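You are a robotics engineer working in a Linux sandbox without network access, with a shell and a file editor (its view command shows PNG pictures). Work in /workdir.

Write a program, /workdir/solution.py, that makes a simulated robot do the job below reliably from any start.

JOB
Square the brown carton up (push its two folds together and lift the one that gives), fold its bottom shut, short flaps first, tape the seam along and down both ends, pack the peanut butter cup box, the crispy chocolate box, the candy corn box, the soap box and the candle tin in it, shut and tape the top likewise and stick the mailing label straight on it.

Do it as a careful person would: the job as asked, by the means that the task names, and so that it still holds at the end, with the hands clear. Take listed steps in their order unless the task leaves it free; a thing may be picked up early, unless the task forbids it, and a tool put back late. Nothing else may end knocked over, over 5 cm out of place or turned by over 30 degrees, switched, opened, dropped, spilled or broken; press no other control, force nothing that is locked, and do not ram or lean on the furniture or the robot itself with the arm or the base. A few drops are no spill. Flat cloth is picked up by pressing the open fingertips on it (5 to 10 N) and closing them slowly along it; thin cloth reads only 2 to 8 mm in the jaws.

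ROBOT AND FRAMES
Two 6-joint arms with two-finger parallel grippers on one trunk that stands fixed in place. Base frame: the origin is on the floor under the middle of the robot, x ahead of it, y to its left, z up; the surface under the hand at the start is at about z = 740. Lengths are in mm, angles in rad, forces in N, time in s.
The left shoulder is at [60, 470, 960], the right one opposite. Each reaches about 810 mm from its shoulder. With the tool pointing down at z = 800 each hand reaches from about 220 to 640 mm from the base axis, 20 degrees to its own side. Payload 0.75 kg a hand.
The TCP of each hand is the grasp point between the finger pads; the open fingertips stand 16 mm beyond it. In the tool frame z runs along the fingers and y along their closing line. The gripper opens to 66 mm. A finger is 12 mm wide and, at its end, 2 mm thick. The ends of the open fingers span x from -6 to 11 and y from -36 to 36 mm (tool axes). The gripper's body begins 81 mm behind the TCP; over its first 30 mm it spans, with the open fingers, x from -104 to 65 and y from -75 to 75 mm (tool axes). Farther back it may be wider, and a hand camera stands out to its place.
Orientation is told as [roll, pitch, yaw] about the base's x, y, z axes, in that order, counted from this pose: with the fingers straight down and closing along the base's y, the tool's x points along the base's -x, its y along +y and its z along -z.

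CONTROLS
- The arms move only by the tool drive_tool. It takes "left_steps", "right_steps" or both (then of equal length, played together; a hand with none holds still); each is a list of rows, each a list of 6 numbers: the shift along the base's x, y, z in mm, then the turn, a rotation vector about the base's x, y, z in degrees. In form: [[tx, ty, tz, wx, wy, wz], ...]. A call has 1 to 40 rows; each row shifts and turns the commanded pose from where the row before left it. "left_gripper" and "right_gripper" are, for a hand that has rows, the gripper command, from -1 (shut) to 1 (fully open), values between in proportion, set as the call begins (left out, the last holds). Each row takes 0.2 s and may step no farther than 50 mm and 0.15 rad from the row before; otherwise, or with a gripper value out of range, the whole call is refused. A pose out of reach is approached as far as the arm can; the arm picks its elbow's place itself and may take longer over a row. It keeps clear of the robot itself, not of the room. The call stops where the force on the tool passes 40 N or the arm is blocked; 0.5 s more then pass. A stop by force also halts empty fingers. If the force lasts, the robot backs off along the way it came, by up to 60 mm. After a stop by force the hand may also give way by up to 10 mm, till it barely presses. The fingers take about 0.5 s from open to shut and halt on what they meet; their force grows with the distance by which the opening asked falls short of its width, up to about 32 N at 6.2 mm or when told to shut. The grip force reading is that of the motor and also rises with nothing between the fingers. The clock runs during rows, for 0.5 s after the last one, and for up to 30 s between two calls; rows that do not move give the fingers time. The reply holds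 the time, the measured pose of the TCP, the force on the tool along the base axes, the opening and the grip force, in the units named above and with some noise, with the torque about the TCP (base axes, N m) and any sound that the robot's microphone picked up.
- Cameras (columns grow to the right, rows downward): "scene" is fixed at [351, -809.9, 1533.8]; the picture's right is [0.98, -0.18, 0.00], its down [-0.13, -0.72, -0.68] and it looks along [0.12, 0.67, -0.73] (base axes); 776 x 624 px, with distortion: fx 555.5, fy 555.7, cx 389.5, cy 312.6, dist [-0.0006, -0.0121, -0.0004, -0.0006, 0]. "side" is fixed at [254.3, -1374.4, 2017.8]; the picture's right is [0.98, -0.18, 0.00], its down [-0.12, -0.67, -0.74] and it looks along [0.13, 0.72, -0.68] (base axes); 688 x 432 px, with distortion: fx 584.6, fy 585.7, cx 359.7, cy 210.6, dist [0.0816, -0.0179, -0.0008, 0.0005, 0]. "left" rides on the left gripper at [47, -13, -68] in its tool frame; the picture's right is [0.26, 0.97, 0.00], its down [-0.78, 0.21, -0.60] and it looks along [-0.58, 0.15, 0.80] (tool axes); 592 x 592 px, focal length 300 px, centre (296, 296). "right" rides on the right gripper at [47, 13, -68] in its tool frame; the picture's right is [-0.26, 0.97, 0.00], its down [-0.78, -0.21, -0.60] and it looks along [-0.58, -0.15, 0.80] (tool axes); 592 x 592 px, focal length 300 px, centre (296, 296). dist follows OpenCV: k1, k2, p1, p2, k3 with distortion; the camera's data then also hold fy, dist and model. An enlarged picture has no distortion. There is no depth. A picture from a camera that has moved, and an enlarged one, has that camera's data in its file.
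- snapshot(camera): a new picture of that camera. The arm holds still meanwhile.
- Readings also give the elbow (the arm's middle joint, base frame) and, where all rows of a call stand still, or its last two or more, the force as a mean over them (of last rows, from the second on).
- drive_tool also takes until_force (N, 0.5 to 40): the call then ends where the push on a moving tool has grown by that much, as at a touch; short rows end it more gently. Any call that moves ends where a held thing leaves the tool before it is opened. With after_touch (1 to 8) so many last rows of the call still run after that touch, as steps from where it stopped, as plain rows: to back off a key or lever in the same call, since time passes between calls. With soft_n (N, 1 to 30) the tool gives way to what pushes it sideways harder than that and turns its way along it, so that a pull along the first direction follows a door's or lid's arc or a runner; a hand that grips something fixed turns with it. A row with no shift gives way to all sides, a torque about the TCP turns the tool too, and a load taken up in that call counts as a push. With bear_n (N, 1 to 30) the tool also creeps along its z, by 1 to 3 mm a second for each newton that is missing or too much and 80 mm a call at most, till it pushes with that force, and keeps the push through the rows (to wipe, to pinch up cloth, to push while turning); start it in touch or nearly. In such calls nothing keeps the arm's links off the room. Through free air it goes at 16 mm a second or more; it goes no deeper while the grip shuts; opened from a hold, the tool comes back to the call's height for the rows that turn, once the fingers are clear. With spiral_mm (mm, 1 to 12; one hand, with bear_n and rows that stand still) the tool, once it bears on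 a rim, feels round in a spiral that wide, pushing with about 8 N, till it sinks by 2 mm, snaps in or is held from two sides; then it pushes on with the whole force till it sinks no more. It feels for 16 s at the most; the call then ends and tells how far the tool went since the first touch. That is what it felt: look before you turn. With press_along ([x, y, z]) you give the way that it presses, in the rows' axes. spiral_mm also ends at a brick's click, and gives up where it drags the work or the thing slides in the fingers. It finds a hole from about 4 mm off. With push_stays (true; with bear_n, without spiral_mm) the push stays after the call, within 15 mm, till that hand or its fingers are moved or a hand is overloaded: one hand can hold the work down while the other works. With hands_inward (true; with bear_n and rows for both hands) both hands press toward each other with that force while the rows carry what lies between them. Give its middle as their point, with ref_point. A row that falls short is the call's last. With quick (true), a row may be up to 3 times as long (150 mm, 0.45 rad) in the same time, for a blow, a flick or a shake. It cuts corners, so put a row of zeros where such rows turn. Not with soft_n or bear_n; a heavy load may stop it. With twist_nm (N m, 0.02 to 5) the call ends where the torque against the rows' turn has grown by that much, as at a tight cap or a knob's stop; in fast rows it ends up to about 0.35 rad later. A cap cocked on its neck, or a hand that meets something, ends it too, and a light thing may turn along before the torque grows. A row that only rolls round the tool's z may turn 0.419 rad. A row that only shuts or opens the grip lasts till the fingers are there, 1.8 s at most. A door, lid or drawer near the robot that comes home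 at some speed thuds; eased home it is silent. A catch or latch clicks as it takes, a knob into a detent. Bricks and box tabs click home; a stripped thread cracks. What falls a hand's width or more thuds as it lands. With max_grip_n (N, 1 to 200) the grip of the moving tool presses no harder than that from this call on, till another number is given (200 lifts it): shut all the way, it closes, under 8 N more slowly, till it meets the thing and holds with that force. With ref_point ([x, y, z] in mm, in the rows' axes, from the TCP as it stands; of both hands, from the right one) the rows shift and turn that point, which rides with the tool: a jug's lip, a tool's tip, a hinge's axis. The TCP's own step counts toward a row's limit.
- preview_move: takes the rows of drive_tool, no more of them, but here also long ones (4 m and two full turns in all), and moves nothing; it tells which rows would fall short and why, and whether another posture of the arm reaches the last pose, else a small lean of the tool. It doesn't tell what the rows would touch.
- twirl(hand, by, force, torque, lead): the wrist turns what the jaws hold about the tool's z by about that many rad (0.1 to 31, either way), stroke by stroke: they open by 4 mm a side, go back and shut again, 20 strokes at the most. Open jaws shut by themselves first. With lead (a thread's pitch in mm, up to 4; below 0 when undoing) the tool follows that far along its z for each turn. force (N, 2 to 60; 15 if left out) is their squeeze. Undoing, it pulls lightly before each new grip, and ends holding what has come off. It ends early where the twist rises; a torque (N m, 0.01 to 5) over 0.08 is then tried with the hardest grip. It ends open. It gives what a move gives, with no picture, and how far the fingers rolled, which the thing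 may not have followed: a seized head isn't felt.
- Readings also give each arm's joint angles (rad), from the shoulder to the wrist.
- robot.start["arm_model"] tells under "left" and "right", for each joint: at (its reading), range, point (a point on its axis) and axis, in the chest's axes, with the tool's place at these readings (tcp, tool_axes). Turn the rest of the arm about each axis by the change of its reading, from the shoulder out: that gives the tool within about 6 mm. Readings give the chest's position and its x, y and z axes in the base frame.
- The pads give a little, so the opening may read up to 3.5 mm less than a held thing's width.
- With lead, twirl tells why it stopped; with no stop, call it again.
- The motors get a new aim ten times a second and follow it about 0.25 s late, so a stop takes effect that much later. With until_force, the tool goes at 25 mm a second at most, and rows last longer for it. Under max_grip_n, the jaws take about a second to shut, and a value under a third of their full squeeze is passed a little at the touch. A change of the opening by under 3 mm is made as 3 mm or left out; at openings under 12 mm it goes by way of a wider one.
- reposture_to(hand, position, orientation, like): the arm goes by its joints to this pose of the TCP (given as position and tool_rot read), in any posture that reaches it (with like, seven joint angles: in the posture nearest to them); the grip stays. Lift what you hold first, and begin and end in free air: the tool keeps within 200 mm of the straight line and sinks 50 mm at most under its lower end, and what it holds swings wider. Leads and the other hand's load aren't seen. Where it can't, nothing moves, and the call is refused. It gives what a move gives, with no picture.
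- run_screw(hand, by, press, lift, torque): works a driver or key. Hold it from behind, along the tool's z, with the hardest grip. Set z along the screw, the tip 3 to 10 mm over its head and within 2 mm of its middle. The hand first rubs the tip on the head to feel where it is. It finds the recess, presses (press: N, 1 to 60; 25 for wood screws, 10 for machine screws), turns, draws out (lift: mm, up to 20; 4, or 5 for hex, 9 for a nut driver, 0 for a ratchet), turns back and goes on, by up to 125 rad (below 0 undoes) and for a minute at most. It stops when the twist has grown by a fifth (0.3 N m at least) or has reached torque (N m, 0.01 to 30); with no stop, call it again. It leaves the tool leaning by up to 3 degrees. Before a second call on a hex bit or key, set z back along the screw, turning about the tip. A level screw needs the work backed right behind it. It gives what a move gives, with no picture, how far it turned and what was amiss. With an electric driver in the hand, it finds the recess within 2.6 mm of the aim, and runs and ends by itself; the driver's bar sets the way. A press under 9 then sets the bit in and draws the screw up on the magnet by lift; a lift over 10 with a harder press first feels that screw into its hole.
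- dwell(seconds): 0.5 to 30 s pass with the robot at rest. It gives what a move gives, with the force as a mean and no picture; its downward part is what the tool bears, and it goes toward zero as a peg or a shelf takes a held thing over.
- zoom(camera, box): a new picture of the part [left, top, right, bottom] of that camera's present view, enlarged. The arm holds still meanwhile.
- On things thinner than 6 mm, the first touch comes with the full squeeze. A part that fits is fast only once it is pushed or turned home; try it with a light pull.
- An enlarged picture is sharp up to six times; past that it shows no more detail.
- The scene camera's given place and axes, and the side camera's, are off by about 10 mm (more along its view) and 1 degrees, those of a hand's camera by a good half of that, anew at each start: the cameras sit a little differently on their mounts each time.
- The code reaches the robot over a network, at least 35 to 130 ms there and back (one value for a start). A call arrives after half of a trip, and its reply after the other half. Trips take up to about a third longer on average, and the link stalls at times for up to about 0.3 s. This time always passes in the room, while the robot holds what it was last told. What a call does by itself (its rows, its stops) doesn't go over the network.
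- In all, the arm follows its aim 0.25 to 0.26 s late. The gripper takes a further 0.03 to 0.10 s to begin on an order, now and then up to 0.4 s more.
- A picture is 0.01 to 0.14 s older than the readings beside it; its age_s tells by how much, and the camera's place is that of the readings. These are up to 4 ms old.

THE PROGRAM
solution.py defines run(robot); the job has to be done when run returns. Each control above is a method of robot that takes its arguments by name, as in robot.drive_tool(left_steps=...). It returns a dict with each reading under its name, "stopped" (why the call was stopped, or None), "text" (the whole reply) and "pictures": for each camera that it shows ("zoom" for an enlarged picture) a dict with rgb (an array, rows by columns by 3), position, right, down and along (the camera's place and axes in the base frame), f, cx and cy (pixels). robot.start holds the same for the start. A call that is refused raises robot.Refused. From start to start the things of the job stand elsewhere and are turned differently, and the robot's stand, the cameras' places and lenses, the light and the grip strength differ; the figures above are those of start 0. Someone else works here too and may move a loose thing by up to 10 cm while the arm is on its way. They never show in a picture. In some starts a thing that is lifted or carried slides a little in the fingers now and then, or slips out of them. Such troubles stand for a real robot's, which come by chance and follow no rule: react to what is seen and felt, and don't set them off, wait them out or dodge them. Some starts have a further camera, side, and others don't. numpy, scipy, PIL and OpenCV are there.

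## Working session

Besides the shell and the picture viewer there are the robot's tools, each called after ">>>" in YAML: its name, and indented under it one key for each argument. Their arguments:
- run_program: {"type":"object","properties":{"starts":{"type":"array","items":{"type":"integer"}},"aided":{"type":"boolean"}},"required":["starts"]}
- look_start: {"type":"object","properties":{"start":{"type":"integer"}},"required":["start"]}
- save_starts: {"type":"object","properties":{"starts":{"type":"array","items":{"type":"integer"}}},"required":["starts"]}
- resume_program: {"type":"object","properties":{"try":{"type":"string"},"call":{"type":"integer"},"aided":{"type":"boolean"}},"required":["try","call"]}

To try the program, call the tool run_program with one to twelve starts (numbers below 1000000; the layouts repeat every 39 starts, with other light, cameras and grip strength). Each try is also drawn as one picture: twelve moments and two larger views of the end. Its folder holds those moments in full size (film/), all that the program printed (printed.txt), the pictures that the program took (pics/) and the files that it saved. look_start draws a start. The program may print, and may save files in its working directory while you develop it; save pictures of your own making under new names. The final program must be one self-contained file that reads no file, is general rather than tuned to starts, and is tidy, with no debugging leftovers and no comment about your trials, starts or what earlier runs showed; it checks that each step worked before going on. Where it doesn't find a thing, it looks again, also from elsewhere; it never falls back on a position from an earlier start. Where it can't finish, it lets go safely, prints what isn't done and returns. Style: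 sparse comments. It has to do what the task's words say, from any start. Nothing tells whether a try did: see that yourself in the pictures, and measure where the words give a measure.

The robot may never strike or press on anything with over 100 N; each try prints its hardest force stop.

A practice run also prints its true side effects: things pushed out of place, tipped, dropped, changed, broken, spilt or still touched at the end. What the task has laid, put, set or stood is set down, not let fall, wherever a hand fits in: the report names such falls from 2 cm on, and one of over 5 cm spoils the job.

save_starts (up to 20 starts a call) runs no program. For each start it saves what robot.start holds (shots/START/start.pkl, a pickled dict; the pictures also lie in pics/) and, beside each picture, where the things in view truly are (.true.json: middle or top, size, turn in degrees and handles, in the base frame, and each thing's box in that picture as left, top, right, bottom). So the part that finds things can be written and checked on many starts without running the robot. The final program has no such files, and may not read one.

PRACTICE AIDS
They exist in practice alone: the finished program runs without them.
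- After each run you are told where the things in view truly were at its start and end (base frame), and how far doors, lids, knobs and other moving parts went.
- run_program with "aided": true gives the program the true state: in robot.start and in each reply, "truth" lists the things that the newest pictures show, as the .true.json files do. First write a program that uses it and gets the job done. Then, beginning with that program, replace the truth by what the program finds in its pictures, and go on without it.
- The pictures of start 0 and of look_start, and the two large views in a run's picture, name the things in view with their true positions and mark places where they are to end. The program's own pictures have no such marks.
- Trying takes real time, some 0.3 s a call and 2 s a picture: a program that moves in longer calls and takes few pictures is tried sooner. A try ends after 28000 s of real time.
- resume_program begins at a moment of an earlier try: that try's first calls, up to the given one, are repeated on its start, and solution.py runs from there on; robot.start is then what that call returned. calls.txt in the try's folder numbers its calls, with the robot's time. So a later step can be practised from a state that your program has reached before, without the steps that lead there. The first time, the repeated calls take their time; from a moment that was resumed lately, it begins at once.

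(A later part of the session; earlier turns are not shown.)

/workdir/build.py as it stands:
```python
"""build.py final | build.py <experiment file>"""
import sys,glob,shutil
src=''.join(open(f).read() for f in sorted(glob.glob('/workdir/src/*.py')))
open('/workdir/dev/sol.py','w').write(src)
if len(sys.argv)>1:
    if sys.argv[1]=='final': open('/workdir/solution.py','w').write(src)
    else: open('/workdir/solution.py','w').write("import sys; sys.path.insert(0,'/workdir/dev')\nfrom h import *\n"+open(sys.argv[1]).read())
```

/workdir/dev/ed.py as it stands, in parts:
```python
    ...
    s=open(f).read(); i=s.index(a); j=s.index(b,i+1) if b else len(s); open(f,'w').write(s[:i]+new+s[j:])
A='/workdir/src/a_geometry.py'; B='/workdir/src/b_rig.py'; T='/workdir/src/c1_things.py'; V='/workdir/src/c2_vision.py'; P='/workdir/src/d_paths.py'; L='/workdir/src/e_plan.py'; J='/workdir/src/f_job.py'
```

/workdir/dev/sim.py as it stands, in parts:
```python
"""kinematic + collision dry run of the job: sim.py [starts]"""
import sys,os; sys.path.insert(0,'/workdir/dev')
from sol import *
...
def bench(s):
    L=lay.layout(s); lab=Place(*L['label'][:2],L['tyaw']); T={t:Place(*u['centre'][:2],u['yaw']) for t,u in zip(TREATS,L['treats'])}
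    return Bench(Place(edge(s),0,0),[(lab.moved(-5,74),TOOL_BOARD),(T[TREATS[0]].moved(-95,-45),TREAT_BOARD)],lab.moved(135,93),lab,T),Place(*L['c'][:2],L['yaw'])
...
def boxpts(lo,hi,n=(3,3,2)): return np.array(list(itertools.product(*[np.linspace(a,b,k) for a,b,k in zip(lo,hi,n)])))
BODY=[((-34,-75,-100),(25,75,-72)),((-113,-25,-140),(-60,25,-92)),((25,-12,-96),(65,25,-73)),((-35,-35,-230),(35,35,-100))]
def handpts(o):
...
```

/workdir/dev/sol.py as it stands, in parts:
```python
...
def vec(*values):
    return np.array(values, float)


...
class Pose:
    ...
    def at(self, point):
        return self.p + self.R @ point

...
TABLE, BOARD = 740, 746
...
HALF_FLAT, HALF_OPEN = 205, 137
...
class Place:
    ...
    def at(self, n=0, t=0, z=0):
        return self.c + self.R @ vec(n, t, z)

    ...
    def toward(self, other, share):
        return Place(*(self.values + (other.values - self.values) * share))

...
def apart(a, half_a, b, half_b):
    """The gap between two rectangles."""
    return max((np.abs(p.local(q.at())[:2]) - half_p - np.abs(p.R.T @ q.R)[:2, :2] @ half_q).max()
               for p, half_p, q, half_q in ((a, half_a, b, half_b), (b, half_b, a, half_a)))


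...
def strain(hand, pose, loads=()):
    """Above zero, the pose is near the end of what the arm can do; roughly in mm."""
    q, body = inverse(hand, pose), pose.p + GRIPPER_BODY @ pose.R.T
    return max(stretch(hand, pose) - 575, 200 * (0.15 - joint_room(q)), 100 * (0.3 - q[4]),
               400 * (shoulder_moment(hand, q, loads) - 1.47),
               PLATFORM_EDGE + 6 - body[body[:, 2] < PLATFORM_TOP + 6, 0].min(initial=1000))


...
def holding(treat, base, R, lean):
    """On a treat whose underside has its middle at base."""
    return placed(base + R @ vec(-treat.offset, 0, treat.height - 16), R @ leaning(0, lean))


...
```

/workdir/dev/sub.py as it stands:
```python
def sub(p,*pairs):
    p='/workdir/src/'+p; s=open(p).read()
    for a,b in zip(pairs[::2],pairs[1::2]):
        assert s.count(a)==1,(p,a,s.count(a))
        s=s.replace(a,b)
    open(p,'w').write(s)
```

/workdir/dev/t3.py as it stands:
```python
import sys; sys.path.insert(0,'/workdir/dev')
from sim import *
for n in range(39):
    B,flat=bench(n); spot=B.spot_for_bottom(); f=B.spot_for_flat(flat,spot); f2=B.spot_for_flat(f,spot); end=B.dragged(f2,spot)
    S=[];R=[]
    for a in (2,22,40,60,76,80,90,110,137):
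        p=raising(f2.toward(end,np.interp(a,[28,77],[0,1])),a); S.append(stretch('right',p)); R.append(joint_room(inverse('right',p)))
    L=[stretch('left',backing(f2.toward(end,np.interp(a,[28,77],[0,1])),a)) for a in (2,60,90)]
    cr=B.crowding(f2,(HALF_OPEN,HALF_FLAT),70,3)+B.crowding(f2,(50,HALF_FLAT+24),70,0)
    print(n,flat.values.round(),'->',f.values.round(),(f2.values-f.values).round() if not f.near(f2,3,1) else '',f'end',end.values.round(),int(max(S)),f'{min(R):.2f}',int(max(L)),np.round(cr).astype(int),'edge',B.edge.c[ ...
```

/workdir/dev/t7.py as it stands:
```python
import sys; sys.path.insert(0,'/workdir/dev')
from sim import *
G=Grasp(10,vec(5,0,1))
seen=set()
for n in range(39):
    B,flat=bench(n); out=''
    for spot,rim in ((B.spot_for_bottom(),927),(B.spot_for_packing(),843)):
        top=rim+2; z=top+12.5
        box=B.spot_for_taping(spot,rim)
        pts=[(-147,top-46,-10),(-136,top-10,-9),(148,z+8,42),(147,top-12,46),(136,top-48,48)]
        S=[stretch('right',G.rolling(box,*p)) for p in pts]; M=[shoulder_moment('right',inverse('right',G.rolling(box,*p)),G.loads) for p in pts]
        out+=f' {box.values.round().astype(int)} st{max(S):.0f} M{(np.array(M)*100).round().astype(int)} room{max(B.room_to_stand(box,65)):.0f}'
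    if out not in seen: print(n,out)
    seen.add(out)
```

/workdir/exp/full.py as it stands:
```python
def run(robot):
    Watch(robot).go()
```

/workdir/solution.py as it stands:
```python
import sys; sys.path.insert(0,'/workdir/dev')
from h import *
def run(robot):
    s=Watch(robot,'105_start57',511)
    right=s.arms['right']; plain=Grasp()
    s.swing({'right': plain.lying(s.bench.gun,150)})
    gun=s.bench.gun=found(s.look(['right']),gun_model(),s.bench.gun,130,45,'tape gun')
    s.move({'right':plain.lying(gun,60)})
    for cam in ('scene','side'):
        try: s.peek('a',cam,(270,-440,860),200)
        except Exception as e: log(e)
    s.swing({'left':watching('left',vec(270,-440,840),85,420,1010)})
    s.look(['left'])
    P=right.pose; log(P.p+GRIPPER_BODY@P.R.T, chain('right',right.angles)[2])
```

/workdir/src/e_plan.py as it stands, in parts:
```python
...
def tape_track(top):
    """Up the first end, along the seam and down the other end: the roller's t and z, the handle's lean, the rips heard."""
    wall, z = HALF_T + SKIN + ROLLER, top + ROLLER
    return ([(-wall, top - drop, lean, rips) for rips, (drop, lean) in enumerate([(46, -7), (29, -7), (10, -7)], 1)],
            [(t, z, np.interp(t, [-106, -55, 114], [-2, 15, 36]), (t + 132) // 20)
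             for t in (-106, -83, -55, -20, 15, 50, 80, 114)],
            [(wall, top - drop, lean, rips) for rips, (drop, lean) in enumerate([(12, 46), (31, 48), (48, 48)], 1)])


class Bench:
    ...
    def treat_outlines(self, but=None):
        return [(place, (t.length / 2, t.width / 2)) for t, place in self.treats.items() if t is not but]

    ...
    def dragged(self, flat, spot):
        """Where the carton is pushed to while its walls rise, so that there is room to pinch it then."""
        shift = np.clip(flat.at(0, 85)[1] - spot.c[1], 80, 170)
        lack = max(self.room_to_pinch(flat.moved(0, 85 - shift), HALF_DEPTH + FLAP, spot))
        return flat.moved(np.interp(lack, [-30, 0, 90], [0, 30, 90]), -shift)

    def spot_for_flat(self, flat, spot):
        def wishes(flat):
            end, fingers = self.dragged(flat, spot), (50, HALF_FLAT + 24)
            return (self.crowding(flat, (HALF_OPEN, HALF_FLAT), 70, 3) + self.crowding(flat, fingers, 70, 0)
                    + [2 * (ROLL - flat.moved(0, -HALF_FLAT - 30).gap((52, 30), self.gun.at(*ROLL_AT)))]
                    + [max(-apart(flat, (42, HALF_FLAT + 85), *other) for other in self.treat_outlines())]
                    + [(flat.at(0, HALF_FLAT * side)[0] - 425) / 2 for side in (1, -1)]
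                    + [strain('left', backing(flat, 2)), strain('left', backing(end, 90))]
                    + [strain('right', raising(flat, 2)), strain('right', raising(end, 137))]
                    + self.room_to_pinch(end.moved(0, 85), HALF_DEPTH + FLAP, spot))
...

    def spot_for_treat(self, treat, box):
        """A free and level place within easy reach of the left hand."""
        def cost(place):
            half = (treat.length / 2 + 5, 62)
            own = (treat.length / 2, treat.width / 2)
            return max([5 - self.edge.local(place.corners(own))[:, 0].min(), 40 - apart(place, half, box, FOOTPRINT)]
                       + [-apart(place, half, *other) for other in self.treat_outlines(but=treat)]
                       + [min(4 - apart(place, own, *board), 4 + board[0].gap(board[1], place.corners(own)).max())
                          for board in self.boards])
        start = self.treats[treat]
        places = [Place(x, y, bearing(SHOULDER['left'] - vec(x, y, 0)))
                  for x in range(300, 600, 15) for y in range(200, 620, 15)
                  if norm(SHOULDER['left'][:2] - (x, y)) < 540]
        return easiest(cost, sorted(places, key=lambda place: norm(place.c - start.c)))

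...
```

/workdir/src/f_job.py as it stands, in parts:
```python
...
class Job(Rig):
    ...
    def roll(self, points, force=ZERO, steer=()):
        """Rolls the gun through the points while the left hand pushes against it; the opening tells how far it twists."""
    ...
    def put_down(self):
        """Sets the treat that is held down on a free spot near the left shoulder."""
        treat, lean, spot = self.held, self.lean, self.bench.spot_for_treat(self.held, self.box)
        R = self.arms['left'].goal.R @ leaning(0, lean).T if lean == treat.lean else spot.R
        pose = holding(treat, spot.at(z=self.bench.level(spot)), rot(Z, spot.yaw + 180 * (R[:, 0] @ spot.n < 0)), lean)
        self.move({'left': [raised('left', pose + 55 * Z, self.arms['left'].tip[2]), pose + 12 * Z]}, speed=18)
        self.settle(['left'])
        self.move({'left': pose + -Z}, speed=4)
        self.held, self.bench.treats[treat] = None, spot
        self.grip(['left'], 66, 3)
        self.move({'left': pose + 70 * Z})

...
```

```bash
cd /workdir && for n in 1440 1625 1682 1685 1686 1755; do sed -n ${n}p dev/sol.py; done; ./py dev/t7.py | tail -6; grep -h "grasp" runs/105_start*/log.txt runs/10[0-4]*/log.txt
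```

```text
        self.move(both(pose, steps(max(first, 22), 90, 3)))
            self.move({'right': [grasp.rolling(self.box, *point) for point in way]}, speed=20, turn=4)
        self.lay(first_end, Y, 5, [Z])
        self.roll([(-139, top - 6, -7), (-139, z + 12, -2)])
        self.roll([(-108, z + 10, -2)], steer=[box.t])
        self.move({'left': [raised('left', pose + 55 * Z, self.arms['left'].tip[2]), pose + 12 * Z]}, speed=18)
10  [390 -28  59] st582 M[145 143 140 142 141] room0 [392 -19  59] st556 M[147 144 142 145 145] room0
26  [335  19  66] st590 M[148 146 143 144 144] room7 [337  20  66] st558 M[148 145 143 146 146] room3
28  [327  35  68] st599 M[151 150 146 147 146] room22 [328  36  68] st566 M[152 149 144 147 147] room19
34  [339   9  65] st585 M[145 144 141 142 142] room5 [361   3  63] st556 M[147 145 142 145 145] room3
35  [380  -6  61] st592 M[148 147 144 145 145] room12 [383  -8  60] st559 M[148 146 143 146 146] room6
36  [327  34  68] st599 M[151 150 145 147 146] room21 [328  36  68] st566 M[152 149 144 147 147] room19
  grasp 3.6 [4. 0. 2.]
  grasp 2.7 [3.5 0.  2. ]
  grasp 1.2 [3.5 0.  1. ]
  grasp 12.0 [4.  0.  7.5]
  grasp 9.0 [ 5.  0. -2.]
  grasp 9.0 [ 4.5  0.  -2. ]
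  grasp 9.3 [2.5 0.  1.5]
  grasp 10.2 [5.  0.  2.5]
  grasp 10.5 [3.5 0.  0.5]
  grasp 10.2 [4.5 0.  1.5]
  grasp 9.6 [5.  0.  1.5]
  grasp 2.7 [4.5 0.  1. ]
  grasp 0.0 [ 3.5  0.  -1.5]
  grasp 0.3 [ 4.  0. -1.]
  grasp 0.0 [2. 0. 0.]
  grasp 0.6 [ 2.  0. -1.]
  grasp 0.0 [2.  0.  0.5]
  grasp 3.6 [1. 0. 1.]
  grasp 0.3 [1. 0. 1.]
  grasp -0.3 [3.5 0.  2. ]
  grasp -0.3 [3.  0.  1.5]
  grasp 0.0 [3.5 0.  1.5]
  grasp 5.1 [5.  0.  3.5]
  grasp 6.9 [6.5 0.  4. ]
  grasp 4.8 [2.5 0.  0. ]
  grasp 6.0 [2.5 0.  0. ]
  grasp 9.6 [6.5 0.  4.5]
  grasp 2.1 [4.5 0.  3.5]
  grasp -0.6 [ 1.5  0.  -1. ]
  grasp 10.5 [ 4.  0. -2.]
  grasp 9.3 [ 3.5  0.  -2.5]
  grasp 9.6 [ 5.  0. -2.]
  grasp 10.5 [ 4.  0. -2.]
  grasp 10.5 [ 3.5  0.  -2.5]
  grasp 2.7 [ 2.   0.  -0.5]
  grasp 12.6 [4.5 0.  7. ]
  grasp 6.0 [4. 0. 2.]
```

```bash
cd /workdir && cat > /tmp/ed2.py <<'E'
import sys; sys.path.insert(0,'/workdir/dev')
from sub import sub
sub('e_plan.py',
"[(46, -7), (29, -7), (10, -7)]","[(46, -7), (29, -6), (10, -3)]",
"[-2, 15, 36])","[4, 15, 36])",
'''                    + [max(-apart(flat, (42, HALF_FLAT + 85), *other) for other in self.treat_outlines())]
''','''                    + [max(-apart(place, (42, HALF_FLAT + hand), *other) for other in self.treat_outlines())
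                       for place, hand in ((flat, 85), (flat.toward(end, 0.65), 126), (end, 132))]
''',
"def spot_for_treat(self, treat, box):","def spot_for_treat(self, treat, lean, box):",
'''                          for board in self.boards])
        start''','''                          for board in self.boards]
                       + [strain('left', holding(treat, place.at(z=BOARD), place.R, a)) / 2 for a in (lean, treat.lean)])
        start''',
"(x, y)) < 540]","(x, y)) < 570]",
"for x in range(300, 600, 15)","for x in range(300, 630, 15)")
sub('f_job.py',
"self.roll([(-139, top - 6, -7), (-139, z + 12, -2)])","self.roll([(-139, top - 6, -1), (-139, z + 12, 5)])",
"self.roll([(-108, z + 10, -2)]","self.roll([(-108, z + 10, 4)]",
"treat, lean, spot = self.held, self.lean, self.bench.spot_for_treat(self.held, self.box)","treat, lean = self.held, self.lean\n        spot = self.bench.spot_for_treat(treat, lean, self.box)")
E
python3 /tmp/ed2.py; python3 build.py; (./py dev/sim.py $(seq 0 19) > /tmp/s1.txt 2>&1 &  ./py dev/sim.py $(seq 20 38) > /tmp/s2.txt 2>&1; wait); cat /tmp/s1.txt /tmp/s2.txt | grep -v "g table\|return_gun.*l hits carton"
```

```text
pick@1734:upr l hits card 2 17:2.51 18:-1.28
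pick@1739:upr l hits card 3 12:11.7 18:4.14 17:3.05
pick@1742:upr l hits card 3 12:11.7 17:3.05 18:2.98
pick@1745:upr l hits card 3 17:3.05 12:3 18:2.98
put_down@1758:upr l q5 1 18:-0.0276
put_down@1760:upr l q5 1 18:0.000833
put_down@1762:upr l q5 1 18:0.000833
put_down@1763:upr l q5 1 18:-0.0517
square_up@1426:fla l hits cand 2 10:2.29 2:2.29
square_up@1428:fla l hits cand 2 10:2.29 2:2.29
square_up@1432:fla l hits cand 2 10:2.29 2:2.29
square_up@1435:fla l hits cand 2 10:2.29 2:2.29
square_up@1442:fla l hits cand 2 10:1.96 2:1.96
square_up@1442:fla l hits cris 1 7:1.36
square_up@1443:fla l hits cris 1 7:-0.15
tip_up@1459:tub l hits carton 7 4:-0.0906 7:-0.0983 19:-1.67 8:-2.58 0:-2.78 10:-2.82 9:-2.96
tip_up@1459:tub r hits carton 3 13:-1.34 14:-2.25 0:-2.72
return_gun@1627:bot r reach 2 36:592 28:592
run_tape@1687:bot r reach 2 36:592 28:592
run_tape@1688:bot r reach 2 36:590 28:590
slide_flat@1402:fla r q5 1 22:-0.0829
slide_flat@1404:fla r q5 1 22:-0.0606
slide_flat@1405:fla r q5 1 22:-0.0824
square_up@1442:fla l hits cand 1 29:1.76
tip_up@1459:tub l hits carton 4 26:0.823 29:0.0761 32:-1.3 20:-2.83
tip_up@1459:tub r hits carton 3 38:-1.53 25:-1.55 34:-2.62
```

```bash
cd /workdir && cat > /tmp/ed2.py <<'E'
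import sys; sys.path.insert(0,'/workdir/dev')
from sub import sub
sub('e_plan.py',
"((flat, 85),","((flat, 110),",
"vec(x, y, 0)))\n","vec(x, y, 0)) - 25)\n")
E
python3 /tmp/ed2.py; python3 build.py; (./py dev/sim.py $(seq 0 19) > /tmp/s1.txt 2>&1 &  ./py dev/sim.py $(seq 20 38) > /tmp/s2.txt 2>&1; wait); cat /tmp/s1.txt /tmp/s2.txt | grep -v "g table\|return_gun.*l hits carton"; ./py dev/t3.py | awk '{print}' | egrep "^(2|4|7|9|10|26|29|18|34|35) "
```

```text
pick@1734:upr l hits card 2 17:2.51 18:-1.28
pick@1734:upr l jump 1 18:0.32
pick@1739:upr l hits card 3 12:11.7 18:4.14 17:3.05
pick@1742:upr l hits card 3 12:11.7 17:3.05 18:2.98
pick@1745:upr l hits card 3 17:3.05 12:3 18:2.98
square_up@1426:fla l hits cand 1 2:2.29
square_up@1428:fla l hits cand 1 2:2.29
square_up@1432:fla l hits cand 1 2:2.29
square_up@1435:fla l hits cand 1 2:2.29
square_up@1442:fla l hits cand 2 2:4.83 10:-1.09
square_up@1442:fla l hits cris 1 7:1.36
square_up@1443:fla l hits cand 2 10:-0.191 2:-0.191
square_up@1443:fla l hits cris 1 7:-0.213
tip_up@1459:tub l hits carton 9 7:-0.115 4:-0.883 5:-0.983 2:-1.09 19:-1.3 10:-1.56 9:-1.64
tip_up@1459:tub r hits carton 3 13:-1.34 14:-2.25 0:-2.72
tip_up@1460:tub r limit6 1 2:-0.0719
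tip_up@1461:tub r limit6 1 2:-0.0719
return_gun@1627:bot r reach 2 36:592 28:592
run_tape@1687:bot r reach 2 36:592 28:592
run_tape@1688:bot r reach 2 36:590 28:590
slide_flat@1402:fla r q5 1 22:-0.0829
slide_flat@1404:fla r q5 1 22:-0.0606
slide_flat@1405:fla r q5 1 22:-0.0824
square_up@1442:fla l hits cand 1 29:1.76
tip_up@1459:tub l hits carton 5 29:0.0225 21:-1.18 32:-1.3 23:-2.06 27:-2.18
tip_up@1459:tub r hits carton 3 26:0.311 38:-1.53 25:-1.55
2 [424. -82. -12.] -> [378. -88.   4.]  end [ 430. -164.    4.] 480 0.69 443 [   6  -52 -164  -31] edge 300.0 7
4 [389.  40.   0.] -> [336.  39.   8.]  end [427. -73.   8.] 547 0.46 373 [ -85  -12 -251   -1] edge 200.0 -6
7 [422. -36.   9.] -> [347. -42.   9.]  end [ 432. -110.    9.] 515 0.58 390 [   1  -51 -163  -21] edge 250.0 -6
9 [411.  14. -20.] -> [396.  -6.   9.] [-17.  -8.  -5.] end [429. -90.   4.] 542 0.48 403 [   5  -45 -165  -42] edge 300.0 -22
10 [394. -32.  -5.] -> [380. -38.   7.]  end [ 437. -112.    7.] 521 0.56 407 [ -80  -44 -247  -12] edge 250.0 -12
18 [419. -10.   8.] -> [396.  -5.  -2.]  end [424. -86.  -2.] 556 0.42 428 [-146  -44 -319  -23] edge 250.0 -29
26 [442.  79.   5.] -> [373.  94. -19.] [76. 19. 10.] end [446. -58.  -9.] 568 0.36 484 [-300    2 -464  -34] edge 200.0 -9
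29 [439. -10.   0.] -> [380. -14.   8.]  end [440. -86.   8.] 541 0.48 391 [ -73  -18 -239    0] edge 250.0 -19
34 [399.  73.  24.] -> [404. 114.   3.]  end [432. -55.   3.] 564 0.38 398 [-154  -70 -326  -51] edge 250.0 -29
35 [489.  90.   0.] -> [405.  90.   0.]  end [423. -80.   0.] 556 0.42 414 [ -76  -62 -250  -20] edge 300.0 -30
```

```bash
cd /workdir && cat > /tmp/ed2.py <<'E'
import sys; sys.path.insert(0,'/workdir/dev')
from sub import sub
sub('e_plan.py',
"((flat, 110), (flat.toward(end, 0.65), 126), (end, 132))","((flat, 88), (flat.toward(end, 0.8), 124))")
E
python3 /tmp/ed2.py; sed -i 's/BODY=\[((-34,-75,-100),(25,75,-72))/BODY=[((-34,-75,-105),(25,75,-79))/' dev/sim.py; python3 build.py; (./py dev/sim.py $(seq 0 19) > /tmp/s1.txt 2>&1 &  ./py dev/sim.py $(seq 20 38) > /tmp/s2.txt 2>&1; wait); cat /tmp/s1.txt /tmp/s2.txt | grep -v "g table\|return_gun.*l hits carton"; ./py dev/t3.py | awk '{print}' | egrep "^(2|4|7|9|10|26|29|18|34|35) "
```

```text
pick@1734:upr l hits card 2 17:2.51 18:-1.28
pick@1734:upr l jump 1 18:0.32
pick@1739:upr l hits card 3 12:11.7 18:4.14 17:3.05
pick@1742:upr l hits card 3 12:11.7 17:3.05 18:2.98
pick@1745:upr l hits card 3 17:3.05 12:3 18:2.98
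square_up@1442:fla l hits cand 2 2:5.87 10:0.365
square_up@1442:fla l hits cris 1 7:9.69
square_up@1443:fla l hits cand 1 2:-0.952
square_up@1443:fla l hits cris 1 7:4.4
tip_up@1459:tub l hits carton 8 7:1.06 4:0.792 9:-0.393 2:-1.07 19:-1.67 10:-2.06 8:-2.58
tip_up@1459:tub r hits carton 3 13:-1.34 14:-2.25 0:-2.72
return_gun@1627:bot r reach 2 36:592 28:592
run_tape@1687:bot r reach 2 36:592 28:592
run_tape@1688:bot r reach 2 36:590 28:590
slide_flat@1402:fla r q5 1 22:-0.0829
slide_flat@1404:fla r q5 1 22:-0.0606
slide_flat@1405:fla r q5 1 22:-0.0824
square_up@1442:fla l hits cand 1 29:-0.966
tip_up@1459:tub l hits carton 3 29:0.298 32:-1.3 21:-1.71
tip_up@1459:tub r hits carton 4 38:-1.53 25:-1.55 34:-2.62 26:-2.8
2 [424. -82. -12.] -> [385. -76.   6.]  end [ 438. -150.    6.] 491 0.66 432 [   4  -80 -164  -53] edge 300.0 5
4 [389.  40.   0.] -> [347.  39.  11.]  end [440. -67.  11.] 550 0.45 364 [ -85    0 -246    0] edge 200.0 -8
7 [422. -36.   9.] -> [368. -30.  16.]  end [454. -88.  16.] 528 0.53 367 [   0  -26 -154  -28] edge 250.0 0
9 [411.  14. -20.] -> [395.  -3.   8.]  end [446. -77.   8.] 551 0.44 390 [   0  -61 -165  -19] edge 300.0 -24
10 [394. -32.  -5.] -> [384. -34.   6.]  end [ 436. -109.    6.] 525 0.55 409 [ -94  -42 -262  -21] edge 250.0 -16
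18 [419. -10.   8.] -> [400.  -6.  -3.]  end [425. -87.  -3.] 557 0.42 435 [-146  -38 -317  -20] edge 250.0 -29
26 [442.  79.   5.] -> [397. 101.   8.] [ 42.   8. -11.] end [435. -61.  -3.] 573 0.34 436 [-322  -31 -493  -18] edge 200.0 -25
29 [439. -10.   0.] -> [383. -12.   9.]  end [443. -84.   9.] 543 0.48 388 [ -73  -14 -238    0] edge 250.0 -20
34 [399.  73.  24.] -> [386.  91.  -7.]  end [416. -85.  -7.] 565 0.38 454 [ -87    0 -253  -12] edge 250.0 -18
35 [489.  90.   0.] -> [405.  90.   0.]  end [423. -80.   0.] 556 0.42 414 [ -76  -62 -250  -20] edge 300.0 -30
```

```bash
cd /workdir && cat > /tmp/ed2.py <<'E'
import sys; sys.path.insert(0,'/workdir/dev')
from sub import sub
sub('e_plan.py',
"((flat, 88), (flat.toward(end, 0.8), 124))","((flat, 88), (flat.toward(end, 0.8), 124), (end, 130))",
"spot.c[1], 80, 170)","spot.c[1], 105, 170)")
E
python3 /tmp/ed2.py; python3 build.py; (./py dev/sim.py $(seq 0 19) > /tmp/s1.txt 2>&1 &  ./py dev/sim.py $(seq 20 38) > /tmp/s2.txt 2>&1; wait); cat /tmp/s1.txt /tmp/s2.txt | grep -v "g table\|return_gun.*l hits carton\|hits card"; ./py dev/t3.py | awk '{print}' | egrep "^(0|20|2|4|7|9|10|26|29|18|34|35|13|32) "
```

```text
pick@1734:upr l jump 1 18:0.32
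square_up@1442:fla l hits cand 1 2:5.87
tip_up@1459:tub l hits carton 8 4:0.792 7:0.773 2:-0.644 9:-1.53 19:-1.67 10:-1.89 8:-2.58
tip_up@1459:tub r hits carton 6 18:-1.61 16:-2.24 11:-2.25 6:-2.26 17:-2.42 14:-2.42
tip_up@1460:tub r limit6 1 2:-0.0754
tip_up@1461:tub r limit6 1 2:-0.0754
return_gun@1627:bot r reach 2 36:592 28:592
run_tape@1687:bot r reach 2 36:592 28:592
run_tape@1688:bot r reach 2 36:590 28:590
slide_flat@1402:fla r q5 1 22:-0.0829
slide_flat@1404:fla r q5 1 22:-0.0606
slide_flat@1405:fla r q5 1 22:-0.0824
tip_up@1459:tub l hits carton 5 29:-0.67 21:-1.71 32:-2.5 20:-2.81 33:-2.83
tip_up@1459:tub r hits carton 8 25:-1.58 23:-1.74 38:-1.74 30:-2.24 24:-2.24 34:-2.62 26:-2.8
0 [445. -61. -16.] -> [405. -61.   0.]  end [ 434. -166.    0.] 490 0.66 469 [-176  -89 -350  -55] edge 250.0 -3
2 [424. -82. -12.] -> [385. -55.   6.]  end [ 438. -155.    6.] 488 0.67 436 [   6  -60 -162  -18] edge 300.0 7
4 [389.  40.   0.] -> [347.  39.  11.]  end [440. -67.  11.] 550 0.45 364 [ -85    0 -246    0] edge 200.0 -8
7 [422. -36.   9.] -> [387. -29.   9.]  end [ 446. -126.    9.] 509 0.60 412 [ -81  -56 -245  -14] edge 250.0 0
9 [411.  14. -20.] -> [395.  -3.   8.]  end [ 448. -102.    8.] 531 0.52 403 [   0  -61 -165  -19] edge 300.0 -14
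10 [394. -32.  -5.] -> [391. -46.   2.]  end [ 429. -150.    2.] 495 0.65 444 [-132  -42 -304    0] edge 250.0 -4
13 [456. -56. -10.] -> [397. -44.  -3.]  end [ 424. -151.   -3.] 504 0.62 469 [-137   -7 -308    0] edge 250.0 -19
18 [419. -10.   8.] -> [400.  -6.  -3.]  end [ 425. -112.   -3.] 536 0.51 447 [-146  -38 -317  -20] edge 250.0 -29
20 [469. -71.  -3.] -> [405. -79.  -3.]  end [ 432. -186.   -3.] 479 0.70 492 [-158  -82 -329  -44] edge 250.0 0
26 [442.  79.   5.] -> [397. 101.   8.] [ 42.   8. -11.] end [435. -61.  -3.] 573 0.34 436 [-322  -31 -493  -18] edge 200.0 -25
29 [439. -10.   0.] -> [383. -12.   9.]  end [ 444. -109.    9.] 523 0.55 402 [ -73  -14 -238    0] edge 250.0 -9
32 [435. -57. -11.] -> [403. -23.   3.]  end [ 433. -127.    3.] 515 0.58 431 [-252  -30 -424  -41] edge 200.0 -15
34 [399.  73.  24.] -> [386.  91.  -7.]  end [416. -85.  -7.] 565 0.38 454 [ -87    0 -253  -12] edge 250.0 -18
35 [489.  90.   0.] -> [405.  90.   0.]  end [423. -80.   0.] 556 0.42 414 [ -76  -62 -250  -20] edge 300.0 -30
```

```bash
cd /workdir && python3 build.py exp/full.py
```

```text
(no output)
```

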